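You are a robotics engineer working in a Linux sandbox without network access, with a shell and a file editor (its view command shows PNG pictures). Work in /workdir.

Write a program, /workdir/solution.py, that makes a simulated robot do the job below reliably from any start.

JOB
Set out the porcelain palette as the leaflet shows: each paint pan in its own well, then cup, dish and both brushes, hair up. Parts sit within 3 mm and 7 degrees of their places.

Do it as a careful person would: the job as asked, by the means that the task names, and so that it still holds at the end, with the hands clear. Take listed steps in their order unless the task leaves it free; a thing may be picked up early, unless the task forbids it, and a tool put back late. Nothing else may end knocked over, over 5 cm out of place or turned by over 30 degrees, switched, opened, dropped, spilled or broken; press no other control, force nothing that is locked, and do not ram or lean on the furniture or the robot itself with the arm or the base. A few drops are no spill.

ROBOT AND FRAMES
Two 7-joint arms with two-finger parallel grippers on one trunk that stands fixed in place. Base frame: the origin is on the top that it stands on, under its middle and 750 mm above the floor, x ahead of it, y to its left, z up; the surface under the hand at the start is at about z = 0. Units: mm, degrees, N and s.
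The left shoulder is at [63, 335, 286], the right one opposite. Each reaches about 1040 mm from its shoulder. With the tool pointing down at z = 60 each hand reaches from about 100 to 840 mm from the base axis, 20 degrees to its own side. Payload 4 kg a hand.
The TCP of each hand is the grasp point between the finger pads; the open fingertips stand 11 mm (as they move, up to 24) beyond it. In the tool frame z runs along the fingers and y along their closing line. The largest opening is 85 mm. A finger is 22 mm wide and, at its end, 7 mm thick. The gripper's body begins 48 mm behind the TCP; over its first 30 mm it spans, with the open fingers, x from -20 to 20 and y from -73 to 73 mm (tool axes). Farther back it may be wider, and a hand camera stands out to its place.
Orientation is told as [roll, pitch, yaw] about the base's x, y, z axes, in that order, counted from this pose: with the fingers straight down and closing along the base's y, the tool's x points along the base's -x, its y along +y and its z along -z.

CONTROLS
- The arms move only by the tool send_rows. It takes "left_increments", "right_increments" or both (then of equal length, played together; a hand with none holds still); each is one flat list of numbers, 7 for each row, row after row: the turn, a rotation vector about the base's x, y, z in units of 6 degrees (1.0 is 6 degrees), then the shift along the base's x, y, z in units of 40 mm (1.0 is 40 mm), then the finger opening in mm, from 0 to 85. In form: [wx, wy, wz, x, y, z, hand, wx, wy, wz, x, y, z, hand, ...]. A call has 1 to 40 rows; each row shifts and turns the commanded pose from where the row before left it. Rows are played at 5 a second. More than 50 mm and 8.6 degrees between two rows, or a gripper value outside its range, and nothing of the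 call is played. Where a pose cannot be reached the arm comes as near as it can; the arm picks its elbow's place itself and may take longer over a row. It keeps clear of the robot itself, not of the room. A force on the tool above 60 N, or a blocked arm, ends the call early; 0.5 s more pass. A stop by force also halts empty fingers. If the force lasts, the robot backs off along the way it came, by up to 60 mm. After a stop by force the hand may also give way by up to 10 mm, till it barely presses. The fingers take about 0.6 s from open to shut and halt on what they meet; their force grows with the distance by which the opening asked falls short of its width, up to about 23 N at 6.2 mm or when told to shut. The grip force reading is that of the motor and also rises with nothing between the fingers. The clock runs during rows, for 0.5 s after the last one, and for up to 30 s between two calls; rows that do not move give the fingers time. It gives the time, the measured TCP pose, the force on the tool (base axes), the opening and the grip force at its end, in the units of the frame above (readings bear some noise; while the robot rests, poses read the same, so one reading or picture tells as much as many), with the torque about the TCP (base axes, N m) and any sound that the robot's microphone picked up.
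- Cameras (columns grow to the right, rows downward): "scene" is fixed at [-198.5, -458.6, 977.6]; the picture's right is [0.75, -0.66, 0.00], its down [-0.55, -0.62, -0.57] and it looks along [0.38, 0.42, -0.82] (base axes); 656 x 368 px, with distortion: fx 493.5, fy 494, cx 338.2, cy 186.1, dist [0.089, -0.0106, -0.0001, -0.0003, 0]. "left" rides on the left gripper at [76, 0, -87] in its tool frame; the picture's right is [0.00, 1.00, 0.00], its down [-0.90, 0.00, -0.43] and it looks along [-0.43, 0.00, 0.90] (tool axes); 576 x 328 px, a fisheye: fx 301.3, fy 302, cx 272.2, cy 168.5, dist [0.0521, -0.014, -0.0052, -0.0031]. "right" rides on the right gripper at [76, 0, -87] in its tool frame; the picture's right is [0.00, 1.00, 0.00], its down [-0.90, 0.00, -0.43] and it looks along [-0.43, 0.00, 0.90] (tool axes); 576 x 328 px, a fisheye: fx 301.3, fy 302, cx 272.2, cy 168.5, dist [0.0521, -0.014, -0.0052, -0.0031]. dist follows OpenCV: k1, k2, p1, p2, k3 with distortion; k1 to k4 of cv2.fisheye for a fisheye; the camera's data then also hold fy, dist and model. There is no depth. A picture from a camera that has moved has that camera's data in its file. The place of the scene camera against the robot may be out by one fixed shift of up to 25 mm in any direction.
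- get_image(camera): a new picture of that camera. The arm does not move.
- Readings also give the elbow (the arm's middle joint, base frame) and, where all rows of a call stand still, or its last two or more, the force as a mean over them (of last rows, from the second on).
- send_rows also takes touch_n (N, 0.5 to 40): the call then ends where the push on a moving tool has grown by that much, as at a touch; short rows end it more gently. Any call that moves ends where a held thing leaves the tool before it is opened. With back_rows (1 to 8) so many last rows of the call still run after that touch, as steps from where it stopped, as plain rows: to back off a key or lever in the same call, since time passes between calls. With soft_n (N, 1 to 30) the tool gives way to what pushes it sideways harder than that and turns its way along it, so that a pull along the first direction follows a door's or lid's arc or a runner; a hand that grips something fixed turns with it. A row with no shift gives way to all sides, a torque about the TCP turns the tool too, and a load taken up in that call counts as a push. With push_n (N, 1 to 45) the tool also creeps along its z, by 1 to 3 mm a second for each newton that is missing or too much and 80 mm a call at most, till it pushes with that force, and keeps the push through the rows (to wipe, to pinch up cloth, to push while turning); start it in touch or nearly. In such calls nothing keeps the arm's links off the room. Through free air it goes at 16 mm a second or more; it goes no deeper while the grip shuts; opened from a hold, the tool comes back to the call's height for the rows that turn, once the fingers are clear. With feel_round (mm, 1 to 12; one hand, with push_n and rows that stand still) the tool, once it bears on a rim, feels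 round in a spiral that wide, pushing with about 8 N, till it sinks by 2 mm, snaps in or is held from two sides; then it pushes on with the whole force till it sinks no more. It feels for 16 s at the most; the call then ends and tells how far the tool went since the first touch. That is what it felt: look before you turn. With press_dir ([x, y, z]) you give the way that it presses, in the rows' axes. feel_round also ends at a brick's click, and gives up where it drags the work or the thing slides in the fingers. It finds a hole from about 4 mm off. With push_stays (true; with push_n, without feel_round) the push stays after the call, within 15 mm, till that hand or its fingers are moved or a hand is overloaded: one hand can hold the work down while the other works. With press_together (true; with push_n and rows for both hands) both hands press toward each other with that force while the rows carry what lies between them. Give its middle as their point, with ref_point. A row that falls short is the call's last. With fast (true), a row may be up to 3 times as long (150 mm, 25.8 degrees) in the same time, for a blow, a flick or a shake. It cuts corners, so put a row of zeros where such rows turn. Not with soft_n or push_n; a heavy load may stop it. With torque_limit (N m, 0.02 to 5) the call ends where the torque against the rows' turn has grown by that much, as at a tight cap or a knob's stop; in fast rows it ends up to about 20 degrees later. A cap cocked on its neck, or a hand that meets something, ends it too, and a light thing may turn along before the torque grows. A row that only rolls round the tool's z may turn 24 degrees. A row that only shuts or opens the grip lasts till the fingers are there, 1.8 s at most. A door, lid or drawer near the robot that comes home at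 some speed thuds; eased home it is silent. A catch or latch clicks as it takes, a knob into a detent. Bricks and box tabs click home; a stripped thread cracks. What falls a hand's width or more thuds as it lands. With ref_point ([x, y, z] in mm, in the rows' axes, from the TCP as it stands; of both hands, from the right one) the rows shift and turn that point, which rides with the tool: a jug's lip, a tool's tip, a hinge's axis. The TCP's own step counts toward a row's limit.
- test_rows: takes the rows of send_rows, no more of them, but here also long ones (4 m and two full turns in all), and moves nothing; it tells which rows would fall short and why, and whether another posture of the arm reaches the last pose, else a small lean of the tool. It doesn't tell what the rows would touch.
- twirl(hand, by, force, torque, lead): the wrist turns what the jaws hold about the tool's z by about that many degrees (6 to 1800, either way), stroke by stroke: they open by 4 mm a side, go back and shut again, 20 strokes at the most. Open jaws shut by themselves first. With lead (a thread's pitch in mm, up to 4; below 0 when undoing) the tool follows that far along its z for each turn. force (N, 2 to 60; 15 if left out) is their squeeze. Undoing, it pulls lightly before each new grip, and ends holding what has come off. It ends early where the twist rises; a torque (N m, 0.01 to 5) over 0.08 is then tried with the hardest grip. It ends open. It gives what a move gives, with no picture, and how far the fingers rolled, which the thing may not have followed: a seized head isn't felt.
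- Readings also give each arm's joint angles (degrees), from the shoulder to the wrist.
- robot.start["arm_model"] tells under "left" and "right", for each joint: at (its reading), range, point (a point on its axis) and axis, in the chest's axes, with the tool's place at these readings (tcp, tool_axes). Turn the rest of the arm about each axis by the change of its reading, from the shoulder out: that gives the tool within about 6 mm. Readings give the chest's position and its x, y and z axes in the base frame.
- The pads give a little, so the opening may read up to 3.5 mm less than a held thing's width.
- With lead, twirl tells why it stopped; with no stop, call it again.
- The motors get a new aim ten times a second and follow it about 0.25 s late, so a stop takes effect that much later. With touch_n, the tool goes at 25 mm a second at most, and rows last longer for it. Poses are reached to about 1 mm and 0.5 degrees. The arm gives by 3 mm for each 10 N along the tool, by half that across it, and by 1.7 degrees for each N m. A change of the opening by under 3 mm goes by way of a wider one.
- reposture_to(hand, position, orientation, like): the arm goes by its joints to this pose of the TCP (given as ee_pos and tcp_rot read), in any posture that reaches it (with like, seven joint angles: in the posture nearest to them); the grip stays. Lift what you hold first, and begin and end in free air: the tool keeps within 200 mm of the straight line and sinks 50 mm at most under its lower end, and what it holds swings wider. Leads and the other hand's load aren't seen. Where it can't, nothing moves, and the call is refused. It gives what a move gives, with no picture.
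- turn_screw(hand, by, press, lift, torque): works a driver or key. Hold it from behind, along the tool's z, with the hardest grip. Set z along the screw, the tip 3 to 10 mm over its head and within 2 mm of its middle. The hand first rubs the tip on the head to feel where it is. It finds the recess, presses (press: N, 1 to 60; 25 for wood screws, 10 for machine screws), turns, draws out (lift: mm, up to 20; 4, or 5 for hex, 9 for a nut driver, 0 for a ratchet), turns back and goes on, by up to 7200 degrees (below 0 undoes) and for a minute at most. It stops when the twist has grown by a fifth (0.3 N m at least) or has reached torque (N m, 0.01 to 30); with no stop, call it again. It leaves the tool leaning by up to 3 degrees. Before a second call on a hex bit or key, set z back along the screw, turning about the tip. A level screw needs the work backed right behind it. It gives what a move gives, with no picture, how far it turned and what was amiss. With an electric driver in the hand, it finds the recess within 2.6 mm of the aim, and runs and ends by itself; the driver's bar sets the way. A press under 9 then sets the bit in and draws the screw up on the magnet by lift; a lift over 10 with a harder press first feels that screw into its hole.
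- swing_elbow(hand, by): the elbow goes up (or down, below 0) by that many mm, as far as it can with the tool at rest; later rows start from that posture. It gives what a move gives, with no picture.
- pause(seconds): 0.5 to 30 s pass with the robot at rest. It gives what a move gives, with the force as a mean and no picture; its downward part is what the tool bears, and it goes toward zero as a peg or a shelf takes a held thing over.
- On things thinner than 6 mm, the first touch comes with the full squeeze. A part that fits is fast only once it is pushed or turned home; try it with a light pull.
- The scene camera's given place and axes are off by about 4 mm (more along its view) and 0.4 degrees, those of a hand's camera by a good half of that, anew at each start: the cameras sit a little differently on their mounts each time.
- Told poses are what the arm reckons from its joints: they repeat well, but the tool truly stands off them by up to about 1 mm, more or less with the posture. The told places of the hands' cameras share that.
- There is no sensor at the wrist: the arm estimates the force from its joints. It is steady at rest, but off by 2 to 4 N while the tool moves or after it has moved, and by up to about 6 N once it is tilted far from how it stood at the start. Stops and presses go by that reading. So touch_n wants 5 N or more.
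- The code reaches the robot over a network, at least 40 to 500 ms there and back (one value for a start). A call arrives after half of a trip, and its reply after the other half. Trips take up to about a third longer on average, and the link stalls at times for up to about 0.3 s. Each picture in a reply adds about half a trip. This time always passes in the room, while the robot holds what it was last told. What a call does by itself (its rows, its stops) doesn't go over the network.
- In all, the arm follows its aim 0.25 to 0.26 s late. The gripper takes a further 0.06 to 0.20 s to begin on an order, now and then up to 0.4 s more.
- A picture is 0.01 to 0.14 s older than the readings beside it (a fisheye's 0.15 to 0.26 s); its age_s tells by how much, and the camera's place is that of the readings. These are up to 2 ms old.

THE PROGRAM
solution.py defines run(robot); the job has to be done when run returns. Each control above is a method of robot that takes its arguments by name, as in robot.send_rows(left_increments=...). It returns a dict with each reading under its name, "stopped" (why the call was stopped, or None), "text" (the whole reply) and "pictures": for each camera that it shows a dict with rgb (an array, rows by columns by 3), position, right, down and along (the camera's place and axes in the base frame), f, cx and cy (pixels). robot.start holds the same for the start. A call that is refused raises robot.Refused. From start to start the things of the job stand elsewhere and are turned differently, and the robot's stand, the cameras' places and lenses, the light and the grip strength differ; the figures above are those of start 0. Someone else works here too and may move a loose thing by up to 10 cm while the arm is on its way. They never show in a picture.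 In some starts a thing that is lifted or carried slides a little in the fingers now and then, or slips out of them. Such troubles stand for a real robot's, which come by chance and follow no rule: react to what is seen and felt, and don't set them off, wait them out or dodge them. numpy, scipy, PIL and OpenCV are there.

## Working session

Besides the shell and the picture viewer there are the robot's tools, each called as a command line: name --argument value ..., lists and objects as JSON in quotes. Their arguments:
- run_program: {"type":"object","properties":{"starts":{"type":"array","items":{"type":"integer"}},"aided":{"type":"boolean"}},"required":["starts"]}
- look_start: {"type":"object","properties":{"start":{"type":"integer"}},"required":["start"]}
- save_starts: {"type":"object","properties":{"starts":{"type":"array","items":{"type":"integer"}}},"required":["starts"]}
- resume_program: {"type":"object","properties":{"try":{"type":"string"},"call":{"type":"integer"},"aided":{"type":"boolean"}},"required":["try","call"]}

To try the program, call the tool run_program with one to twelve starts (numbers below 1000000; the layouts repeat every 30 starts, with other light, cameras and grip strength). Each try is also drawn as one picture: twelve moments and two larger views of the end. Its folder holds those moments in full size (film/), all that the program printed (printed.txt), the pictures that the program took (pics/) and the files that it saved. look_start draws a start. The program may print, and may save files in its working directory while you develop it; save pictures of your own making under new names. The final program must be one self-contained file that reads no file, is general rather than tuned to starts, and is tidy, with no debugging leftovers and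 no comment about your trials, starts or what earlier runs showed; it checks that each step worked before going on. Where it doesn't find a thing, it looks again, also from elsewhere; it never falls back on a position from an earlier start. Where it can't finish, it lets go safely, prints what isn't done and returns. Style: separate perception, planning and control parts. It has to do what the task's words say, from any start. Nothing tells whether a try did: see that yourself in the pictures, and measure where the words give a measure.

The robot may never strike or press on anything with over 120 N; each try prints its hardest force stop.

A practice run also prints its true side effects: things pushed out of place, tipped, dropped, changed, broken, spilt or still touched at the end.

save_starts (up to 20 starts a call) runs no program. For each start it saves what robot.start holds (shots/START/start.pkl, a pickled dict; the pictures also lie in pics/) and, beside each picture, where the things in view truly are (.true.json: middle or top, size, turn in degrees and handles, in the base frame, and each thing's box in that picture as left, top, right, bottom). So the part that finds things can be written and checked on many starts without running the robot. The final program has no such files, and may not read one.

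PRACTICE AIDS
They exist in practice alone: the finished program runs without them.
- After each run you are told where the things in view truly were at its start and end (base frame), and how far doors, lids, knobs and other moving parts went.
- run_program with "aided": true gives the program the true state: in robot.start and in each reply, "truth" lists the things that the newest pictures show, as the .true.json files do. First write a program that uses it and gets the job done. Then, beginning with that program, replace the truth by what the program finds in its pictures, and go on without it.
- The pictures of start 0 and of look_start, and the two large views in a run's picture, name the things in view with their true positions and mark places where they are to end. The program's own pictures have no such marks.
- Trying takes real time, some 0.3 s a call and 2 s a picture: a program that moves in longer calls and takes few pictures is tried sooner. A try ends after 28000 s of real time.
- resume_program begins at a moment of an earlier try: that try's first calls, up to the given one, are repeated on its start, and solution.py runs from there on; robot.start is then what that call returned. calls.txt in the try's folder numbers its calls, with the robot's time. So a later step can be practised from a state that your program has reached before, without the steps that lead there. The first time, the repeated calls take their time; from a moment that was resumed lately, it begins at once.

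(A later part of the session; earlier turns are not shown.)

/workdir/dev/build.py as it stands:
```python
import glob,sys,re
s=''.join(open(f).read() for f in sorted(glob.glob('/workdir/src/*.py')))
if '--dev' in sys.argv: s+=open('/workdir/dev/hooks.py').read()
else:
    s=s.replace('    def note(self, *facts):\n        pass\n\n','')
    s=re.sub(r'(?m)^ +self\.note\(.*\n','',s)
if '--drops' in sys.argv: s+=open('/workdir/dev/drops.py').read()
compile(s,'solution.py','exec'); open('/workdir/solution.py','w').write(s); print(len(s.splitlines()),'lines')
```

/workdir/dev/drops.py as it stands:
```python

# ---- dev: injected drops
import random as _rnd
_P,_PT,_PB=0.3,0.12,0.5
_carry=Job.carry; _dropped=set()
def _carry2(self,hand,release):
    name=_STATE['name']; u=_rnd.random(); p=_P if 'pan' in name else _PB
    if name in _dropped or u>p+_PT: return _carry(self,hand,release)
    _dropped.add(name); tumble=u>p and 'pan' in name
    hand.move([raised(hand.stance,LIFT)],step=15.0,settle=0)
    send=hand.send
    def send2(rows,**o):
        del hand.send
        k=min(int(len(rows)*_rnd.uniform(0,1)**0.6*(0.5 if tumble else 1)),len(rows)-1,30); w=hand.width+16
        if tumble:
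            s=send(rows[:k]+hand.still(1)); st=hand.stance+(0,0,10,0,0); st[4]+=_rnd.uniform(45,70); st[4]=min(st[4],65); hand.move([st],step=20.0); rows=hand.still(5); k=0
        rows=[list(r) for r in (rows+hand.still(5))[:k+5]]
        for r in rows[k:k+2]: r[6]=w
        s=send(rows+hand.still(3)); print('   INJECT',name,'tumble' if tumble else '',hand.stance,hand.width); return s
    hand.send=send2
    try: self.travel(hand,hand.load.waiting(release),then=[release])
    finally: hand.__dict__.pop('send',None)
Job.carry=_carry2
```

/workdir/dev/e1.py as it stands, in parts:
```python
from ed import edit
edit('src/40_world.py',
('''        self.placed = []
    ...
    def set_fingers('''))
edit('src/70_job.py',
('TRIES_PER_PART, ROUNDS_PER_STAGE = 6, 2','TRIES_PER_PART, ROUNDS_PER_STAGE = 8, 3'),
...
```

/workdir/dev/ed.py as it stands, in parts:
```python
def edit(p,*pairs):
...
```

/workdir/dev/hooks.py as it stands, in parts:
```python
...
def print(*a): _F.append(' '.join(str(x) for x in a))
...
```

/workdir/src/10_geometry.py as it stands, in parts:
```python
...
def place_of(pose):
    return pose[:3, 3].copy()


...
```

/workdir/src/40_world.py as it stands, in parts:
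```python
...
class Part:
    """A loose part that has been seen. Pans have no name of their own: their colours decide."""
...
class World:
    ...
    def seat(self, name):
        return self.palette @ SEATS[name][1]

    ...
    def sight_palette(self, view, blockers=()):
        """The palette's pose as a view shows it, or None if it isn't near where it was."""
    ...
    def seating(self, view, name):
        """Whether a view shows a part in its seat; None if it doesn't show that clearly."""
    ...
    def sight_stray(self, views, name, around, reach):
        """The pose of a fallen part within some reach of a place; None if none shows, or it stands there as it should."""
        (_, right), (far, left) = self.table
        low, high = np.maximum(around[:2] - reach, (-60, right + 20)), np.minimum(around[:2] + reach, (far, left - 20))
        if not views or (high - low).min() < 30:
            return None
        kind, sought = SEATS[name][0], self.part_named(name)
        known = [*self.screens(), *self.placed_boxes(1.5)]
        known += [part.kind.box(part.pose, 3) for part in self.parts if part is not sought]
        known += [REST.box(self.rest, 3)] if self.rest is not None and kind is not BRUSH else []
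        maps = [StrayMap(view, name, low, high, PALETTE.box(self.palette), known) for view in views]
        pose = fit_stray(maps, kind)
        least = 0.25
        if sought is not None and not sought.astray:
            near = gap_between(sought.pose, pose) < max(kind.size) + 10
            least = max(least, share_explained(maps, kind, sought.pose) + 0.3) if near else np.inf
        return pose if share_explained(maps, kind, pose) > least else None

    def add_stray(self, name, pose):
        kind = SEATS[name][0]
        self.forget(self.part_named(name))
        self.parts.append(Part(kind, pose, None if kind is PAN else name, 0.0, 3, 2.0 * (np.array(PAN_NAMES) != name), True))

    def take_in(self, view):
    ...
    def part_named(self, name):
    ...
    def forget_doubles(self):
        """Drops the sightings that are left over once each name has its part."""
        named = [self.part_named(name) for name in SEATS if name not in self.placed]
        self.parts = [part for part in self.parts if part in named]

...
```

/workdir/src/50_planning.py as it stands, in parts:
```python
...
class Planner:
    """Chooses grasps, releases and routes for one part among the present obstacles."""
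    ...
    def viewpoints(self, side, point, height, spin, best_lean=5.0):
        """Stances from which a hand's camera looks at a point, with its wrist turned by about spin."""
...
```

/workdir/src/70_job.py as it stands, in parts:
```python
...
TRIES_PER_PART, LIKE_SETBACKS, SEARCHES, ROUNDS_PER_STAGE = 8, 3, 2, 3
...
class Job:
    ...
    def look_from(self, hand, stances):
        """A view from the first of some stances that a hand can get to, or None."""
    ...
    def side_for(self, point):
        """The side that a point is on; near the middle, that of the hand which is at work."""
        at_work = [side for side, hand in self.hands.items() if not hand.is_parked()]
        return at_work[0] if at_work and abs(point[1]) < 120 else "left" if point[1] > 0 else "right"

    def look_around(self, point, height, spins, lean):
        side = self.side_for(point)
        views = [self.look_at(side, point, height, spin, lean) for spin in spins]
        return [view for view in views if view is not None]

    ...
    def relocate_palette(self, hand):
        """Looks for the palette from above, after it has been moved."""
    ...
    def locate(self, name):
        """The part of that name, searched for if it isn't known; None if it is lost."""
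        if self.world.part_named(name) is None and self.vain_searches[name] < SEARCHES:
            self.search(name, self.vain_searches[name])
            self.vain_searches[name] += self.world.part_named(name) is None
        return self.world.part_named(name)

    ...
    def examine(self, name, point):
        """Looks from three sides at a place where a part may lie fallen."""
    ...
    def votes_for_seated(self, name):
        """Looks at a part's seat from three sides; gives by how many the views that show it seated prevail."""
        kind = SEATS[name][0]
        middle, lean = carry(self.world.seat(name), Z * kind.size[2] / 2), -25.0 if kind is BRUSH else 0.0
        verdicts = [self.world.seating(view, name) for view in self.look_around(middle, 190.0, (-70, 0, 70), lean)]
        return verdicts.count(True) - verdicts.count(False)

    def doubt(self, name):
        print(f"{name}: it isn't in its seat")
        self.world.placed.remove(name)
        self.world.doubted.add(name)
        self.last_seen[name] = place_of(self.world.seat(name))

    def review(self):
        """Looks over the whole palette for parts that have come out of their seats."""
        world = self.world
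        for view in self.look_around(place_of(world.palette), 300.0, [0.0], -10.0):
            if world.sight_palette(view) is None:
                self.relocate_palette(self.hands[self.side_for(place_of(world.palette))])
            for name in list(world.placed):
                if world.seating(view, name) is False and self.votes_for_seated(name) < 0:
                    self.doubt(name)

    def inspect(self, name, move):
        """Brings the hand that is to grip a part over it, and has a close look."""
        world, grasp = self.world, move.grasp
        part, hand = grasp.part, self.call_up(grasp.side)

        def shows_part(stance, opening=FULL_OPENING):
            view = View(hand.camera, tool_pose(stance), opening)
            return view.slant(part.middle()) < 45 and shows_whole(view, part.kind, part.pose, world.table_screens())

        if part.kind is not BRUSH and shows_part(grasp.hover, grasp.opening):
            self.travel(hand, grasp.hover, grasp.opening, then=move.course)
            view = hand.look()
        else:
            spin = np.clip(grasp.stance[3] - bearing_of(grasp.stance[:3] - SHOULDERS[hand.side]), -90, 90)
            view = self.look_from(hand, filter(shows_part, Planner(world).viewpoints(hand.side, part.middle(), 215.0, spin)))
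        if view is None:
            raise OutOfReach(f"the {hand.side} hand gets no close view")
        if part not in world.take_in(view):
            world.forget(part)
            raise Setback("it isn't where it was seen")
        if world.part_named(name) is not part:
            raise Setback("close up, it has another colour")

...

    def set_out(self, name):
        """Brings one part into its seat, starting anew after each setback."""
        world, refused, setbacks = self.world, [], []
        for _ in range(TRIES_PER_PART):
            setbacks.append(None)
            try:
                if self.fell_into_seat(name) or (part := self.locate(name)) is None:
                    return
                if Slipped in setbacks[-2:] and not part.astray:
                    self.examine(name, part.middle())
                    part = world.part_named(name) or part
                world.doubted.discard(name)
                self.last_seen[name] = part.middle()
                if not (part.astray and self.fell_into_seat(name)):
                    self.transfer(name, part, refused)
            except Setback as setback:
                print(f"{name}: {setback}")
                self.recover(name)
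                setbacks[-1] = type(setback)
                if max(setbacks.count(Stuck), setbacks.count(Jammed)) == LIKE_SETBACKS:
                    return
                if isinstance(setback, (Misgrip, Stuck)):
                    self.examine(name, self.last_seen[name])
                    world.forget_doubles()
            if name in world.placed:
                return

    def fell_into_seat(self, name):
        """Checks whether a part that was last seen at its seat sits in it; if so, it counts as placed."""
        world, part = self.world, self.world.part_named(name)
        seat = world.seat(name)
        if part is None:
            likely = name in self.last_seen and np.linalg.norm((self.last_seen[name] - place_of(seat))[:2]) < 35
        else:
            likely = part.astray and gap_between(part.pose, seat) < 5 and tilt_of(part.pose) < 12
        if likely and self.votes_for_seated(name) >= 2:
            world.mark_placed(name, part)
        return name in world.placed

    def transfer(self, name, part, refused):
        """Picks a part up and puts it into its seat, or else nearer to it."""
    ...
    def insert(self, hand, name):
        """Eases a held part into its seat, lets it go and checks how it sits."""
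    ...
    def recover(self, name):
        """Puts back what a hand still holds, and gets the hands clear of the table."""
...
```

```bash
cd /workdir && cat src/32_outlines.py src/36_strays.py
```

```text
# ----------------------------------------------------------------------------
# Perception: fitting the edges of known shapes to a picture
# ----------------------------------------------------------------------------
# An outline is an array of edge points in a thing's frame. Each has three rows: its place, the
# direction of the edge, and the direction that leads off the face which the edge bounds.
# A face is an outline and points that show the face's colour, or None if it is white.
# A shape is a function that gives a thing's faces as an eye in the thing's frame sees them.


FINE_REACH = 3


def rectangle(middle, width, depth, spacing=4.0):
    edges = []
    for out, across, length in ((X, width, depth), (-X, width, depth), (Y, depth, width), (-Y, depth, width)):
        along = np.cross(Z, out)
        for step in np.linspace(2.5 - length / 2, length / 2 - 2.5, max(2, round(length / spacing))):
            edges.append((middle + out * across / 2 + along * step, along, out))
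    return np.array(edges)


def circle(middle, radius, count):
    angles = np.arange(count) * 2 * np.pi / count
    out = np.c_[np.cos(angles), np.sin(angles), 0 * angles]
    return np.stack([middle + out * radius, np.cross(Z, out), out], 1)


def hollow(outline):
    return outline * np.array([1, 1, -1])[:, None]


def near_side(outline, eye, least=0.0):
    """The edges whose sides face an eye, at more than a least sine."""
    return outline[(unit(eye - outline[:, 0]) * outline[:, 2]).sum(1) > least]


def far_side(outline, eye):
    return near_side(hollow(outline), eye) * np.array([1, 1, -1])[:, None]


def shifted(outline, offset):
    return outline + np.outer((1, 0, 0), offset)


def foot_face(outline, eye):
    """The lower edge of the walls that an eye sees."""
    foot = near_side(outline, eye, 0.25)
    return foot, foot[:, 0] + 6 * Z


def rim_of(name):
    """The edge of a part's well or hole, in the palette's frame."""
    kind, seat = SEATS[name]
    if kind is BRUSH:
        return circle(np.r_[seat[:2, 3], SOCKET_TOP], HOLE_RADIUS, 16)
    middle, (width, depth) = np.r_[seat[:2, 3], PALETTE_TOP], np.array(kind.size[:2]) + 2 * WELL_PLAY[kind]
    return circle(middle, width / 2, 28) if kind is CUP else rectangle(middle, width, depth, 6.0)


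RIMS = {name: rim_of(name) for name in SEATS}
SOCKET_EDGES = np.concatenate([circle(np.r_[SEATS[name][1][:2, 3], SOCKET_TOP], SOCKET_RADIUS, 16)
                               for name in BRUSH_NAMES])
PALETTE_FOOT = rectangle(0 * Z, *PALETTE.size[:2], 6.0)
PAINT_EDGES = rectangle(0 * Z, 19.0, 30.0, 2.5)
PAINT_CORE = rectangle(Z * PAINT_TOP, 8.0, 16.0, 2.0)[:, 0]
PAN_FOOT = rectangle(Z * 1.0, 21.0, 32.0, 2.5)
DISH_TOP = np.concatenate([rectangle(Z * 20.0, 50.0, 50.0), hollow(rectangle(Z * 20.0, 42.2, 42.2))])
DISH_CORE = rectangle(Z * 20.0, 46.0, 46.0)[:, 0]
DISH_FOOT = rectangle(0 * Z, 49.6, 49.6)
CUP_TOP = np.concatenate([circle(Z * 49.0, 24.9, 48), hollow(circle(Z * 49.8, 22.3, 36))])
CUP_CORE = circle(Z * 50.0, 23.5, 36)[:, 0]
CUP_FOOT = circle(0 * Z, 24.6, 48)
HANDLE_AXIS = np.arange(10.0, HANDLE_LENGTH - 4, 4.0)[:, None] * Z
HAIR_CORE = (FERRULE_END + np.arange(2.0, 12.0))[:, None] * Z


def pan_shape(eye):
    return [(shifted(far_side(PAINT_EDGES, eye), Z * PAINT_TOP), PAINT_CORE),
            (shifted(hollow(near_side(PAINT_EDGES, eye)), Z * SHELL_TOP), None), foot_face(PAN_FOOT, eye)]


def cup_shape(eye):
    return [(CUP_TOP, CUP_CORE), foot_face(CUP_FOOT, eye)]


def dish_shape(eye):
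    return [(DISH_TOP, DISH_CORE), foot_face(DISH_FOOT, eye)]


def across_brush(eye, height, radius, out):
    """The edge that runs across a brush at a height, on the side toward an eye."""
    aside = unit(np.cross(Z, eye))
    middle = Z * height + radius * np.cross(aside, Z)
    return np.array([(middle + step * aside, aside, out) for step in np.linspace(-1.5, 1.5, 5)])


def handle_core(eye):
    """Points on a handle to both sides of the highlight that runs along it."""
    return np.concatenate([HANDLE_AXIS + step * unit(np.cross(Z, eye)) for step in (-2, 0, 2)])


def ferrule_shape(eye):
    """Both ends of a brush's ferrule, which show clearly even between the fingers."""
    return [(across_brush(eye, HANDLE_LENGTH, 4.25, Z), handle_core(eye)),
            (across_brush(eye, FERRULE_END, 4.25, -Z), HAIR_CORE)]


def brush_shape(eye):
    aside = unit(np.cross(Z, eye))
    edges = [(point + sign * HANDLE_RADIUS * aside, Z, sign * aside) for point in HANDLE_AXIS for sign in (1, -1)]
    edges += list(across_brush(eye, 0.0, 2.0 * np.sign(eye[2]), -Z))
    return [(np.array(edges), handle_core(eye)), *ferrule_shape(eye)]


def palette_shape(filled, eye):
    """The palette with the parts of those names in their seats."""
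    edges = [near_side(PALETTE_FOOT, eye), shifted(far_side(PALETTE_FOOT, eye), Z * PALETTE_TOP), SOCKET_EDGES]
    edges += [hollow(near_side(rim, eye) if name in filled else rim) for name, rim in RIMS.items()]
    faces = [(np.concatenate(edges), None)]
    for kind, seat in ((SEATS[name][0], place_of(SEATS[name][1])) for name in filled if name not in BRUSH_NAMES):
        faces += [(shifted(outline[::3], seat), core if core is None else core + seat)
                  for outline, core in SHAPES[kind](eye - seat)[:-1]]
    return faces


SHAPES = {PAN: pan_shape, CUP: cup_shape, DISH: dish_shape, BRUSH: brush_shape}


def visible_edges(view, shape, pose, blockers):
    """The edges of a thing that a view shows, and for each the colour of its face."""
    faces = shape(carry(inverse(pose), view.eye))
    colours = np.full((len(faces), 3), 255.0)
    for number, (edges, core) in enumerate(faces):
        if core is not None and len(edges):
            core = carry(pose, core)
            core = core[view.sees(core)]
            colours[number] = np.median(view.colours(core), 0) if len(core) else np.nan
    outline = np.concatenate([edges for edges, _ in faces])
    colours = np.repeat(colours, [len(edges) for edges, _ in faces], 0)
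    seen = view.sees(carry(pose, outline[:, 0]), blockers) & ~np.isnan(colours[:, 0])
    return outline[seen], colours[seen]


def steepest_rise(profiles, steps):
    """The step at which each profile rises most sharply, near steps preferred, and whether it is clear."""
    rise = 4 * ndimage.gaussian_filter1d(profiles, 2, axis=1, order=1)
    best = np.argmax((rise / (1 + (steps / (steps[-1] - 1)) ** 2))[:, 4:-4], 1) + 4
    before, peak, after = (rise[np.arange(len(best)), best + step] for step in (-1, 0, 1))
    fine = np.clip(0.5 * (before - after) / np.minimum(before - 2 * peak + after, -1e-6), -2, 2)
    return steps[best] + 0.25 * fine, (peak > 8) & (np.abs(fine) < 2)


class EdgeMarks:
    """Where a picture shows the edges of a thing that is expected at a pose in the camera's frame.

    An edge is where the colour leaves that of its face. Coloured faces are shaded unevenly, so
    in a narrow search their colour is taken right beside the edge.
    """

    def __init__(self, view, shape, pose, reach, blockers):
        self.view = view
        outline, colours = visible_edges(view, shape, view.pose @ pose, blockers)
        points, along, out = outline.transpose(1, 0, 2)
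        self.in_view = 0
        self.points, self.found, self.normal = points, np.zeros((0, 2)), np.zeros((0, 2))
        if not len(points):
            return
        pixels, ahead, beyond = (view.camera.pixels(carry(pose, points + step / 2)) for step in (0, along, out))
        tangent = unit(ahead - pixels)
        normal = tangent[:, ::-1] * (1, -1)
        normal *= np.sign(((beyond - pixels) * normal).sum(1))[:, None]
        steps = np.arange(-reach - 1, reach + 1.01, 0.25)
        across = pixels[:, None] + steps[:, None] * normal[:, None]
        profile = sum(view.sample(across + side * tangent[:, None]) for side in (-1, 0, 1)) / 3
        local = (colours < 255).any(1, keepdims=True) & (reach <= FINE_REACH)
        inside = np.where(local, profile[:, :4].mean(1), colours)
        offset, clear = steepest_rise(np.linalg.norm(profile - inside[:, None], axis=2), steps)
        self.in_view = int((clear | (profile.min((1, 2)) < OVEREXPOSED)).sum())
        self.points, self.normal = points[clear], normal[clear]
        self.found = (pixels + normal * offset[:, None])[clear]

    def misses(self, pose):
        """How many pixels each edge would lie off its mark with the thing at this pose."""
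        return ((self.view.camera.pixels(carry(pose, self.points)) - self.found) * self.normal).sum(1)


def fit_edges(views, shape, layout, spread, reaches, blockers=()):
    """Finds the numbers for which layout(numbers), the thing's pose in each camera, fits best.

    Each number is expected within its spread of zero. Also gives how many edge points agree, and
    how many are in view.
    """
    spread = np.asarray(spread, float)
    scaled = np.zeros(len(spread))

    def misses(values):
        return np.concatenate([mark.misses(pose) for mark, pose in zip(marks, layout(values * spread))])

    for reach in reaches:
        marks = [EdgeMarks(view, shape, pose, reach, blockers)
                 for view, pose in zip(views, layout(scaled * spread))]
        miss = misses(scaled)
        slopes = np.stack([(misses(scaled + 0.01 * step) - miss) / 0.01 for step in np.eye(len(spread))], 1)
        for tolerance in np.array([0.7, 0.5, 0.35, 0.25, 0.25]) * reach:
            weighted = slopes.T / (1 + (miss / tolerance) ** 2) ** 2 / max(0.6, reach / 4) ** 2
            step = np.linalg.solve(weighted @ slopes + np.eye(len(spread)), weighted @ miss + scaled)
            scaled, miss = scaled - step, miss - slopes @ step
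    return scaled * spread, int((np.abs(miss) < 1).sum()), sum(mark.in_view for mark in marks)


@dataclass
class Fit:
    pose: np.ndarray
    agreeing: int
    in_view: int

    @property
    def support(self):
        return self.agreeing / max(self.in_view, 1)


def fit_pose(view, shape, guess, spread, reaches, blockers=(), pivot=None):
    """Refines a thing's pose in one view; spread bounds its shifts and turns in the pivot's frame."""
    pivot = guess if pivot is None else pivot
    camera, from_pivot = inverse(view.pose), inverse(pivot) @ guess
    numbers, agreeing, in_view = fit_edges(
        [view], shape, lambda six: [camera @ pivot @ nudge(six) @ from_pivot], spread, reaches, blockers)
    return Fit(pivot @ nudge(numbers) @ from_pivot, agreeing, in_view)


def fit_held(view, kind, held, grip_depth, spread, blockers=()):
    """Refines the pose of a part between the pads; the spread is about the grip: ahead, across and down."""
    shape, closing = ferrule_shape if kind is BRUSH else SHAPES[kind], view.tool[:3, 1]
    pivot = make_pose(carry(view.tool, Z * grip_depth), np.c_[np.cross(Z, closing), closing, -Z])
    fits = [fit_pose(view, shape, shift(z=-slide) @ view.tool @ held, spread, (6, 4, 2.5), blockers, pivot)
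            for slide in ((0, 3.5, 7) if spread[2] > 1 else (0,))]
    best = max(fits, key=lambda fit: fit.support)
    return best if best.support > fits[0].support + 0.15 else fits[0]


def calibrate(views, palette, blockers):
    """Fits the palette's pose and one camera's mount to views taken at several wrist turns."""
    def layout(numbers):
        placed = palette @ nudge(numbers[:6])
        return [inverse(view.pose @ nudge(numbers[6:12]) @ nudge(numbers[12 + 6 * index:])) @ placed
                for index, view in enumerate(views)]

    spread = [10, 10, 0.2, 0.02, 0.02, 3] + [4, 4, 4, 0.3, 0.3, 0.3] + [0.3, 0.3, 0.3, 0.05, 0.05, 0.05] * len(views)
    numbers, agreeing, in_view = fit_edges(
        views, partial(palette_shape, ()), layout, spread, (14, 10, 7, 5, 3, 2), blockers)
    return Fit(palette @ nudge(numbers[:6]), agreeing, in_view), views[0].camera.mount @ nudge(numbers[6:12])


# ----------------------------------------------------------------------------
# Perception: finding a part that has fallen and may lie in any pose
# ----------------------------------------------------------------------------

OTHER_FACES = [turn(axis * angle) for axis, angle in ((X, 90), (X, -90), (Y, 90), (Y, -90), (Y, 180))]


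class Skin:
    """Patches all over a part, about its middle: places, outward directions, areas, and which are coloured."""

    def __init__(self, kind):
        size = np.array(kind.size) * ((0.88, 0.88, 1) if kind.same_at is ANY_TURN else 1)
        counts = np.maximum(np.round(size / max(np.median(size) / 4.5, 5.0)), 1).astype(int)
        patches = []
        for axis, sign in itertools.product(range(3), (1, -1)):
            spans = [((np.arange(count) + 0.5) / count - 0.5) * length for count, length in zip(counts, size)]
            spans[axis] = [sign * size[axis] / 2]
            area = np.delete(size / counts, axis).prod()
            patches += [(*point, *sign * np.eye(3)[axis], area) for point in itertools.product(*spans)]
        patches = np.array(patches, np.float32)
        patches = patches[patches[:, 2] + size[2] / 2 < FERRULE_END]
        self.points, self.outward, self.areas = patches[:, :3], patches[:, 3:6], patches[:, 6]
        heights = self.points[:, 2] + size[2] / 2
        self.coloured = heights > PAINT_TOP if kind is PAN else heights < HANDLE_LENGTH


class StrayMap:
    """What it speaks for, in one view, if a white or a coloured patch covers a place on the table."""

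    STEP = 1.5

    def __init__(self, view, name, low, high, palette, known):
        self.eye, self.low = view.eye.astype(np.float32), np.asarray(low, np.float32)
        self.grid = level_grid(low, high, self.STEP, 0)
        rgb, seen, on_palette = view.colours(self.grid), view.sees(self.grid, known), palette.hides(view.eye, self.grid)
        table = view.table_colour(self.grid)
        white, ground = unlikeness_to_white(rgb, table), unlikeness(rgb, table)
        coloured = unlikeness(rgb, light_on(table) * COLOURS[name])
        usual = np.where(on_palette, white, ground)
        gains = [np.clip((np.minimum(usual, 30) - misfit) / 6, -1, 1) * seen for misfit in (white, coloured)]
        gains = [np.where(gain > 0, gain * np.clip(0.5 + (other - own) / 6, 0.2, 1), gain)
                 for gain, own, other in zip(gains, (white, coloured), (coloured, white))]
        self.gains = np.pad(np.array(gains, np.float32)[:, 1:-1, 1:-1], ((0, 0), (1, 1), (1, 1)))

    def odd_places(self, heights, random):
        """Points at those heights that lie before something that is neither table nor palette."""
        odd = ndimage.uniform_filter(self.gains.max(0), 4).ravel().clip(0) ** 4 + 1e-9
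        places = self.grid.reshape(-1, 3)[random.choice(len(odd), len(heights), p=odd / odd.sum(dtype=float))]
        return places + (self.eye - places) * heights[:, None] / self.eye[2]

    def gain_and_area(self, skin, points, outward):
        """For each pose of a skin: the sum of the gains under its patches, and the area that they cover."""
        sight = self.eye - points
        scale = self.eye[2] / sight[..., 2]
        area = skin.areas * np.maximum((sight * outward).sum(-1), 0) * scale ** 3 / self.eye[2]
        cells = np.round((self.eye[:2] - sight[..., :2] * scale[..., None] - self.low) / self.STEP).astype(int)
        x, y = np.moveaxis(np.clip(cells, 0, np.array(self.gains.shape[1:]) - 1), -1, 0)
        return (area * self.gains[skin.coloured.astype(int), x, y]).sum(-1), area.sum(-1)


def share_explained(maps, kind, pose):
    """How well a part at a pose explains what is odd in some views, from -1 to 1."""
    skin = Skin(kind)
    points, outward = carry(pose @ shift(z=kind.size[2] / 2), skin.points), skin.outward @ pose[:3, :3].T
    gain, area = np.sum([each.gain_and_area(skin, points, outward) for each in maps], 0)
    return gain / area


def fit_stray(maps, kind):
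    """The pose in which a part best explains what is odd in some views.

    Many likely poses are drawn; the best are kept and varied, by less in each round.
    """
    random, skin, count = np.random.default_rng(0), Skin(kind), 6000 // len(maps) * len(maps)
    faces = [turn(Y * 90)] if kind is BRUSH else [np.eye(4)] * 3 + OTHER_FACES * (kind is PAN)
    turns = (Rotation.from_rotvec(Z * random.uniform(0, 360, (count, 1)), degrees=True)
             * Rotation.from_rotvec(random.normal(0, 4 if kind is BRUSH else 12, (count, 3)), degrees=True)
             * Rotation.from_matrix(np.array(faces)[random.integers(len(faces), size=count), :3, :3]))
    heights = min(kind.size) / 2 + random.uniform(0, 22, count // len(maps))
    middles = np.concatenate([each.odd_places(heights, random) for each in maps])
    for spread in np.geomspace(1, 0.08, 16):
        axes = turns.as_matrix().transpose(0, 2, 1).astype(np.float32)
        points, outward = skin.points @ axes + middles[:, None].astype(np.float32), skin.outward @ axes
        gain, area = np.sum([each.gain_and_area(skin, points, outward) for each in maps], 0)
        lowest = points[..., 2].min(1)
        scores = gain - area * (np.maximum(-lowest, 0) + np.maximum(lowest - 26, 0)) / 20
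        best = np.argsort(-scores)[:120]
        pose = make_pose(middles[best[0]], axes[best[0]].T)
        kept = np.tile(best, 12)
        jitter = random.normal(0, spread, (len(kept), 6)) * (np.arange(len(kept)) >= len(best))[:, None]
        middles = middles[kept] + jitter[:, :3] * 4 + axes[kept, 2] * jitter[:, :1] * 12 * (kind is BRUSH)
        turns = Rotation.from_rotvec(jitter[:, 3:] * (5 if kind is BRUSH else 15), degrees=True) * turns[kept]
    return pose @ shift(z=-kind.size[2] / 2)
```

```bash
cd /workdir && cat src/34_search.py
```

```text
# ----------------------------------------------------------------------------
# Perception: searching views for things
# ----------------------------------------------------------------------------


def level_grid(low, high, step, height):
    """Points over the table; the first index runs along x and the second along y."""
    x, y = np.meshgrid(np.arange(low[0], high[0], step), np.arange(low[1], high[1], step), indexing="ij")
    return np.stack([x, y, np.full_like(x, height)], -1)


def share_of_views(views, grid, test, blockers=()):
    """For each point, the share of the views in which its colour passes a test; NaN if unseen."""
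    passed, seen = np.zeros(grid.shape[:2]), np.zeros(grid.shape[:2])
    for view in views:
        sees = view.sees(grid, blockers)
        seen += sees
        passed += sees & test(view.colours(grid))
    return np.where(seen > 0, passed / np.maximum(seen, 1), np.nan)


def best_pattern(grid, values, patches, yaws):
    """Where a pattern of patches (x, y, length, width, weight) collects most of a map's values."""
    step = grid[1, 0, 0] - grid[0, 0, 0]
    best = (-np.inf, None)
    for yaw in yaws:
        reach = int(max(math.hypot(abs(x) + length / 2, abs(y) + width / 2)
                        for x, y, length, width, _ in patches) / step) + 1
        local = carry(turn(-Z * yaw), level_grid((-reach, -reach), (reach + 1, reach + 1), 1.0, 0) * step)
        kernel = 0
        for x, y, length, width, weight in patches:
            cover = np.clip(((length / 2, width / 2) - np.abs(local[..., :2] - (x, y))) / step + 0.5, 0, 1).prod(-1)
            kernel = kernel + weight * cover / cover.sum()
        scores = cv2.filter2D(values.astype(np.float32), -1, kernel.astype(np.float32), borderType=cv2.BORDER_CONSTANT)
        index = np.unravel_index(scores.argmax(), scores.shape)
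        if scores[index] > best[0]:
            best = (float(scores[index]), flat_pose(*grid[index][:2], 0, yaw))
    return best


def find_table(views):
    """The table's low and high corners in x and y, as far as the views show it."""
    grid = level_grid((100, -1100), (1100, 1100), 6.0, 0)
    labels, _ = ndimage.label(ndimage.binary_opening(share_of_views(views, grid, is_table) > 0.55, iterations=2))
    if not labels.any():
        return None
    top = labels == np.bincount(labels[labels > 0]).argmax()
    x = grid[top.sum(1) > 0.25 * top.sum(1).max(), 0, 0]
    y = grid[0, top.sum(0) > 0.35 * top.sum(0).max(), 1]
    return np.array([0.0, y.min()]), np.array([x.max(), y.max()])


def find_leaflet(views, table):
    """The middle of the leaflet's lower edge, with x pointing behind it."""
    grid = level_grid(*table, 3.0, 0)
    white = np.nan_to_num(share_of_views(views, grid, is_white))
    ends = [(10, sign * (LEAFLET_WIDTH / 2 + 15), 20, 30, -0.2) for sign in (1, -1)]
    patches = [(10, 0, 20, LEAFLET_WIDTH, 1.0), (-10, 0, 20, LEAFLET_WIDTH, -0.6)] + ends
    score, foot = best_pattern(grid, white, patches, np.arange(-30, 31, 2))
    return foot if score > 0.5 else None


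def find_palette(views, table, blockers):
    """The palette's rough pose: a white oblong, turned so that its sockets' holes fall on dark spots."""
    grid = level_grid(*table, 3.0, PALETTE_TOP)
    white = np.nan_to_num(share_of_views(views, grid, is_white, blockers), nan=0.3)
    length, width = PALETTE.size[:2]
    patches = [(0, 0, length - 40, width - 40, 0.2)]
    for sign, (inset, weight) in itertools.product((1, -1), ((-6, 0.2), (6, -0.25))):
        patches += [(sign * (length / 2 + inset), 0, 12, width, weight), (0, sign * (width / 2 + inset), length, 12, weight)]
    score, pose = best_pattern(grid, white, patches, np.arange(0, 180, 2))
    if score < 0.45:
        return None

    def hole_darkness(palette):
        total = 0.0
        for view, name in itertools.product(views, BRUSH_NAMES):
            around = level_grid((-10, -10), (11, 11), 2.0, SOCKET_TOP) + np.r_[SEATS[name][1][:2, 3], 0]
            points = carry(palette, around)
            if view.sees(points, blockers).all():
                brightness = view.colours(points)[..., 1]
                total += 1 - np.percentile(brightness, 5) / np.percentile(brightness, 80)
        return total

    return max((pose, pose @ turn(Z * 180)), key=hole_darkness)


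class EdgeMap:
    """A view seen from above, with its edges as complex numbers of twice their direction."""

    HEIGHT, STEP, BORDER = 15.0, 1.5, 60

    def __init__(self, view, table):
        self.eye = view.eye
        border = self.STEP * self.BORDER
        reach = min(1.3 * self.eye[2], 480) + border
        low = np.maximum(self.eye[:2] - reach, table[0] - border)
        high = np.maximum(np.minimum(self.eye[:2] + reach, table[1] + border), low + 20)
        coarse = level_grid(low, high, 4 * self.STEP, self.HEIGHT)
        self.grid = cv2.resize(coarse, None, fx=4, fy=4)
        rgb = view.sample(cv2.resize(view.project(coarse).astype(np.float32), None, fx=8, fy=8))
        rgb = cv2.GaussianBlur(rgb, (0, 0), 1.0)
        along_y, along_x = (cv2.Sobel(rgb, -1, *order, scale=0.25 / self.STEP) for order in ((1, 0), (0, 1)))
        parts = [cv2.transform(part, np.ones((1, 3))) for part in (along_x ** 2 - along_y ** 2, 2 * along_x * along_y)]
        real, imaginary, self.rgb = (cv2.resize(image, self.grid.shape[1::-1], interpolation=cv2.INTER_AREA)
                                     for image in (*parts, rgb))
        self.strength = np.hypot(real, imaginary)
        self.field = (real + 1j * imaginary) / (self.strength + 15.0)
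        on_table = ((self.grid[..., :2] > low + border) & (self.grid[..., :2] < high - border - 12)).all(-1)
        self.usable = on_table & (cv2.resize(view.frames(coarse).astype(np.float32), None, fx=4, fy=4) > 0.99)

    def nearby(self, values, width):
        """The mean of a map over a square of that many mm round each point."""
        return ndimage.uniform_filter(np.asarray(values, np.float32), int(width / self.STEP) | 1)

    def matches(self, sides, height, yaws, seeds, least, apart, plain=()):
        """Flat poses at which all sides of an outline lie on edges, and the plain points on none."""
        scale = (self.eye[2] - self.HEIGHT) / max(self.eye[2] - height, 0.6 * self.eye[2])
        cells = np.flatnonzero(seeds & self.usable)

        def at(values, points):
            offsets = np.round(points[:, :2] * scale / self.STEP).astype(int) @ (values.shape[1], 1)
            return values.ravel().take(offsets[:, None] + cells, mode="clip")

        rough = self.strength / (self.strength + 400.0)
        best, best_yaw = np.zeros(len(cells)), np.zeros(len(cells))
        for yaw in yaws:
            spin = turn(Z * yaw)
            scores = []
            for side in sides:
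                expected = ((carry(spin, side[:, 2]) @ (1, -1j, 0)) ** 2).astype(np.complex64)
                scores.append((at(self.field, carry(spin, side[:, 0])) * expected[:, None]).real.mean(0))
            score = 0.6 * np.mean(scores, 0) + 0.4 * np.min(scores, 0)
            if len(plain):
                score -= 0.5 * at(rough, carry(spin, plain)).mean(0)
            best_yaw[score > best] = yaw
            best = np.maximum(best, score)
        places = self.eye + (self.grid.reshape(-1, 3)[cells] - self.eye) / scale
        found = []
        while len(best) and best.max() > least:
            index = best.argmax()
            found.append((float(best[index]), flat_pose(*places[index, :2], 0, best_yaw[index])))
            best[np.linalg.norm(places - places[index], axis=1) < apart] = 0
        return found


def sides_of(outline):
    """The straight sides of a rectangle's outline."""
    return [outline[outline[:, 2] @ out > 0.5] for out in (X, -X, Y, -Y)]


def lying(flat, axis_height):
    """The pose of a brush whose handle has its middle at a flat pose, with the hair along its x."""
    return flat @ shift(-HANDLE_LENGTH / 2, 0, axis_height) @ turn(Y * 90)


@dataclass
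class Sighting:
    kind: Kind
    pose: np.ndarray
    distance: float
    name: str = None
    misfits: np.ndarray = None
    faint: bool = False


FLAT_SPREAD = (4, 4, 0.01, 0.01, 0.01, 8)


def table_around(view, kind, pose, blockers):
    """The share of a ring round a thing that shows bare table, and the table's colour there."""
    ring = carry(pose, rectangle(Z * kind.size[2] / 2, kind.size[0] + 26, kind.size[1] + 26, 3.0)[:, 0])
    colours = view.colours(ring)[view.sees(ring, [*blockers, kind.box(pose, 2)])]
    bare = colours[is_table(colours)]
    return len(bare) / max(len(colours), 12), np.median(bare, 0) if len(bare) else None


def shows_whole(view, kind, pose, blockers):
    outline = np.concatenate([edges for edges, _ in SHAPES[kind](carry(inverse(pose), view.eye))])
    return view.slant(place_of(pose)) < 52 and view.sees(carry(pose, outline[:, 0]), blockers).mean() > 0.93


def standing_candidates(edges, kind):
    bare = edges.nearby(is_table(edges.rgb), 90) > 0.3
    if kind is PAN:
        seeds = bare & (edges.nearby(edges.strength, 5) < 500) & (edges.nearby(np.abs(edges.field), 36) > 0.2)
        sides = sides_of(rectangle(0 * Z, 20.0, 31.0, 5.0))
        return edges.matches(sides, 15.0, range(0, 180, 10), seeds, 0.3, 17, PAINT_CORE[::3])
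    if kind is DISH:
        seeds = bare & (edges.nearby(is_pale(edges.rgb), 40) > 0.6)
        return edges.matches(sides_of(rectangle(0 * Z, 48.0, 48.0, 7.0)), 20.0, range(0, 90, 6), seeds, 0.6, 40)
    seeds = bare & (edges.nearby(is_bluish(edges.rgb), 55) > 0.1)
    return edges.matches(np.split(circle(0 * Z, 24.0, 36), 6), 50.0, [0], seeds, 0.65, 40)


def sight_standing(view, kind, guess, strength, blockers):
    """The sighting of a pan, the cup or the dish on the table, if a closer check bears a guess out."""
    bare, table_colour = table_around(view, kind, guess, blockers)
    if bare < 0.5 or not shows_whole(view, kind, guess, blockers):
        return None
    distance = gap_between(view.pose, guess)
    reach = 900 / distance + 1
    fit = fit_pose(view, SHAPES[kind], guess, FLAT_SPREAD, (reach, reach / 2 + 1, 2), blockers)
    faint = strength < 0.45 or strength + fit.support < 1.1
    if faint and (kind is not PAN or strength + fit.support < 0.75):
        return None
    pose = fit.pose if gap_between(fit.pose, guess) < 5 else guess
    if kind is not PAN:
        return Sighting(kind, pose, distance, kind.name)
    paint = np.median(view.colours(carry(pose, PAINT_CORE)), 0)
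    return Sighting(kind, pose, distance, misfits=paint_misfits(paint, table_colour), faint=faint)


def spot_brushes(view, edges, blockers):
    """Sightings of brushes that lie on their rest or on the table."""
    flanks = sides_of(rectangle(0 * Z, HANDLE_LENGTH, BRUSH.size[0], 8.0))[2:]
    sides = [half for flank in flanks for half in np.array_split(flank, 2)]
    sightings = []
    for name, is_handle in zip(BRUSH_NAMES, (is_scarlet, is_black)):
        handle = is_handle(edges.rgb)
        seeds = handle & (edges.nearby(handle, 24) < 0.6)
        guesses = []
        for _, flat in edges.matches(sides, edges.HEIGHT, np.arange(0, 180, 2.5), seeds, 0.6, 20):
            beside = carry(flat, [(x, y, edges.HEIGHT) for x in range(-40, 41, 5) for y in (-12, 12)])
            height = AXIS_ON_REST if is_wood(view.colours(beside)).mean() > 0.4 else BRUSH.size[0] / 2
            flat[:2, 3] += (flat[:2, 3] - view.eye[:2]) * (edges.HEIGHT - height) / (view.eye[2] - edges.HEIGHT)
            guesses += [brush_along(view, flat @ turn(Z * angle), height, is_handle) for angle in (0, 180)]
        score, guess = max(guesses, key=lambda entry: entry[0], default=(0, None))
        if score > 0.6 and shows_whole(view, BRUSH, guess, blockers):
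            fit = fit_pose(view, brush_shape, guess, (0.01, 3, 3, 2, 0.01, 0.01), (5, 4, 3, 2), blockers,
                           pivot=guess @ shift(z=HANDLE_LENGTH / 2))
            if fit.support > 0.4:
                sightings.append(Sighting(BRUSH, fit.pose, gap_between(view.pose, fit.pose), name))
    return sightings


def brush_along(view, flat, axis_height, is_handle):
    """Slides along a line to where a whole handle ends in a bright ferrule; gives a score and the pose."""
    colours = view.colours(carry(flat, level_grid((-140, -3), (190, 3.1), 1.0, axis_height)))
    handle, brightness = is_handle(colours).mean(1) > 0.25, np.log(colours[:, 1:-1, 2].mean(1) + 10)
    starts = np.arange(10, 150)

    def mean(values, first, last):
        return values[starts[:, None] + np.arange(first, last)].mean(1)

    length, ferrule_end = round(HANDLE_LENGTH), round(FERRULE_END)
    ferrule = mean(brightness, length, ferrule_end)
    steps = [ferrule - mean(brightness, first, first + 10) for first in (length - 10, ferrule_end)]
    whole = mean(handle, 0, length) ** 3 * (1 - mean(handle, -12, -4))
    scores = (np.min(steps, 0) + np.mean(steps, 0)) * whole
    return scores.max(), lying(flat @ shift(starts[scores.argmax()] - 140.5 + length / 2), axis_height)


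def spot_things(view, table, blockers):
    """All that a view shows; of two sightings that overlap, the larger or clearer one counts."""
    edges = EdgeMap(view, table)
    sightings = spot_brushes(view, edges, blockers)
    taken = [BRUSH.box(sighting.pose, 6) for sighting in sightings]
    for kinds in ((CUP, DISH), (PAN,)):
        candidates = [(*candidate, kind) for kind in kinds for candidate in standing_candidates(edges, kind)]
        for strength, guess, kind in sorted(candidates, key=lambda candidate: -candidate[0]):
            if any(box.hides(view.eye, carry(guess, Z * (kind.size[2] - 1))) for box in taken):
                continue
            sighting = sight_standing(view, kind, guess, strength, blockers)
            sightings += [sighting] if sighting else []
            if (sighting and not sighting.faint) or strength > 0.7:
                taken.append(kind.box(guess, 6))
    return sightings
```

```bash
cd /workdir && cat dev/ed.py && cat > dev/lint.py <<'EOF'
import ast,re,sys,collections
src=open('/workdir/solution.py').read(); tree=ast.parse(src)
for i,l in enumerate(src.splitlines(),1):
    if len(l)>120: print('long',i,len(l),l.strip()[:70])
    if l.rstrip()!=l: print('trail',i)
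loads=collections.Counter(); attrs=collections.Counter()
for n in ast.walk(tree):
    if isinstance(n,ast.Name) and isinstance(n.ctx,ast.Load): loads[n.id]+=1
    if isinstance(n,ast.Attribute) and isinstance(n.ctx,ast.Load): attrs[n.attr]+=1
for n in tree.body:
    names=[]
    if isinstance(n,(ast.FunctionDef,ast.ClassDef)): names=[n.name]
    elif isinstance(n,ast.Assign): names=[x.id for t in n.targets for x in ast.walk(t) if isinstance(x,ast.Name)]
    elif isinstance(n,(ast.Import,ast.ImportFrom)): names=[a.asname or a.name for a in n.names]
    for x in names:
        if not loads[x] and x!='run': print('unused global',x)
    if isinstance(n,ast.ClassDef):
        for m in n.body:
            if isinstance(m,ast.FunctionDef) and not m.name.startswith('__') and not attrs[m.name]: print('unused method',n.name,m.name)
            if isinstance(m,ast.AnnAssign) and not attrs[m.target.id]: print('unused field',n.name,m.target.id)
for n in ast.walk(tree):
    if isinstance(n,ast.Attribute) and isinstance(n.ctx,ast.Store) and not attrs[n.attr]: print('unused attr',n.attr,n.lineno)
    if isinstance(n,ast.FunctionDef):
        st={x.id for x in ast.walk(n) if isinstance(x,ast.Name) and isinstance(x.ctx,ast.Store)}|{a.arg for a in n.args.args}
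        ld={x.id for x in ast.walk(n) if isinstance(x,ast.Name) and isinstance(x.ctx,ast.Load)}
        for x in st-ld-{'_','self'}: print('unused local',n.name,x)
        if n.end_lineno-n.lineno>32: print('big',n.name,n.end_lineno-n.lineno)
import builtins
defined={x.id for x in ast.walk(tree) if isinstance(x,ast.Name) and isinstance(x.ctx,ast.Store)}|{n.name for n in ast.walk(tree) if isinstance(n,(ast.FunctionDef,ast.ClassDef,ast.ExceptHandler))}|{a.arg for a in ast.walk(tree) if isinstance(a,ast.arg)}|{a.asname or a.name for a in ast.walk(tree) if isinstance(a,ast.alias)}|set(dir(builtins))
print('undefined',set(loads)-defined)
EOF
python3 dev/build.py && python3 dev/lint.py
```

```text
def edit(p,*pairs):
    p='/workdir/'+p; s=open(p).read()
    for a,b in pairs:
        if isinstance(a,tuple):
            i=s.index(a[0]); j=s.index(a[1],i) if a[1] else len(s); s=s[:i]+b+s[j:]
        else:
            assert s.count(a)==1,(p,a,s.count(a)); s=s.replace(a,b)
    open(p,'w').write(s)
2256 lines
long 708 125 patches += [(sign * (length / 2 + inset), 0, 12, width, weight), (0, s
long 1109 122 """The pose of a fallen part within some reach of a place; None if non
long 1129 125 self.parts.append(Part(kind, pose, None if kind is PAN else name, 0.0,
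long 2048 125 view = self.look_from(hand, filter(shows_part, Planner(world).viewpoin
undefined set()
```

```bash
cd /workdir && cat > dev/t_x.py <<'EOF'
import sys; sys.path.insert(0,'/workdir/dev')
from ed import edit
edit('src/70_job.py',
(('    def review(self):','    def inspect('),'''    def review(self):
        """Looks over the whole palette, and closely at each placed part that doesn't show in its seat."""
        world, middle = self.world, place_of(self.world.palette)
        views = self.look_around(middle, 300.0, (-40, 40), -10.0)
        if views and world.sight_palette(views[-1]) is None:
            self.relocate_palette(self.hands[self.side_for(middle)])
        for name in list(world.placed):
            if not any(world.seating(view, name) for view in views) and self.votes_for_seated(name) < 0:
                self.doubt(name)

'''),
('''            view = self.look_from(hand, filter(shows_part, Planner(world).viewpoints(hand.side, part.middle(), 215.0, spin)))
''','''            stances = Planner(world).viewpoints(hand.side, part.middle(), 215.0, spin)
            view = self.look_from(hand, filter(shows_part, stances))
'''),
(('    def set_out(self, name):','    def fell_into_seat('),'''    def set_out(self, name):
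        """Brings one part into its seat, starting anew after each setback."""
        refused, setbacks, has_fallen = [], [], False
        for _ in range(TRIES_PER_PART):
            try:
                if (part := self.find_loose(name, has_fallen)) is None:
                    return
                has_fallen = False
                self.transfer(name, part, refused)
            except Setback as setback:
                print(f"{name}: {setback}")
                self.recover(name)
                has_fallen = isinstance(setback, Slipped)
                setbacks.append(type(setback))
                if max(setbacks.count(Stuck), setbacks.count(Jammed)) == LIKE_SETBACKS:
                    return
                if isinstance(setback, (Misgrip, Stuck)):
                    self.examine(name, self.last_seen[name])
                    self.world.forget_doubles()
            if name in self.world.placed:
                return

    def find_loose(self, name, has_fallen):
        """The part of that name; None if it is lost, or turns out to sit in its seat."""
        if self.fell_into_seat(name) or (part := self.locate(name)) is None:
            return None
        if has_fallen and not part.astray:
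            self.examine(name, part.middle())
            part = self.world.part_named(name) or part
        self.world.doubted.discard(name)
        self.last_seen[name] = part.middle()
        return None if part.astray and self.fell_into_seat(name) else part

'''))
edit('src/34_search.py',('''        patches += [(sign * (length / 2 + inset), 0, 12, width, weight), (0, sign * (width / 2 + inset), length, 12, weight)]
''','''        patches += [(sign * (length / 2 + inset), 0, 12, width, weight),
                    (0, sign * (width / 2 + inset), length, 12, weight)]
'''))
edit('src/40_world.py',('''"""The pose of a fallen part within some reach of a place; None if none shows, or it stands there as it should."""''','''"""The pose of a fallen part near a place; None if none shows, or it stands there as it should."""'''),
('''        self.parts.append(Part(kind, pose, None if kind is PAN else name, 0.0, 3, 2.0 * (np.array(PAN_NAMES) != name), True))
''','''        self.parts.append(Part(kind, pose, None if kind is PAN else name, seen_from=0.0, trust=3,
                               misfits=2.0 * (np.array(PAN_NAMES) != name), astray=True))
'''))
EOF
python3 dev/t_x.py && python3 dev/build.py && python3 dev/lint.py; cat dev/drops.py
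```

```text
2265 lines
undefined set()

# ---- dev: injected drops
import random as _rnd
_P,_PT,_PB=0.3,0.12,0.5
_carry=Job.carry; _dropped=set()
def _carry2(self,hand,release):
    name=_STATE['name']; u=_rnd.random(); p=_P if 'pan' in name else _PB
    if name in _dropped or u>p+_PT: return _carry(self,hand,release)
    _dropped.add(name); tumble=u>p and 'pan' in name
    hand.move([raised(hand.stance,LIFT)],step=15.0,settle=0)
    send=hand.send
    def send2(rows,**o):
        del hand.send
        k=min(int(len(rows)*_rnd.uniform(0,1)**0.6*(0.5 if tumble else 1)),len(rows)-1,30); w=hand.width+16
        if tumble:
            s=send(rows[:k]+hand.still(1)); st=hand.stance+(0,0,10,0,0); st[4]+=_rnd.uniform(45,70); st[4]=min(st[4],65); hand.move([st],step=20.0); rows=hand.still(5); k=0
        rows=[list(r) for r in (rows+hand.still(5))[:k+5]]
        for r in rows[k:k+2]: r[6]=w
        s=send(rows+hand.still(3)); print('   INJECT',name,'tumble' if tumble else '',hand.stance,hand.width); return s
    hand.send=send2
    try: self.travel(hand,hand.load.waiting(release),then=[release])
    finally: hand.__dict__.pop('send',None)
Job.carry=_carry2
```

```bash
cd /workdir && sed -i 's/^_P,_PT,_PB=.*/_P,_PT,_PB=0.08,0.02,0.15/' dev/drops.py && python3 dev/build.py --dev --drops
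```

```text
2406 lines
```

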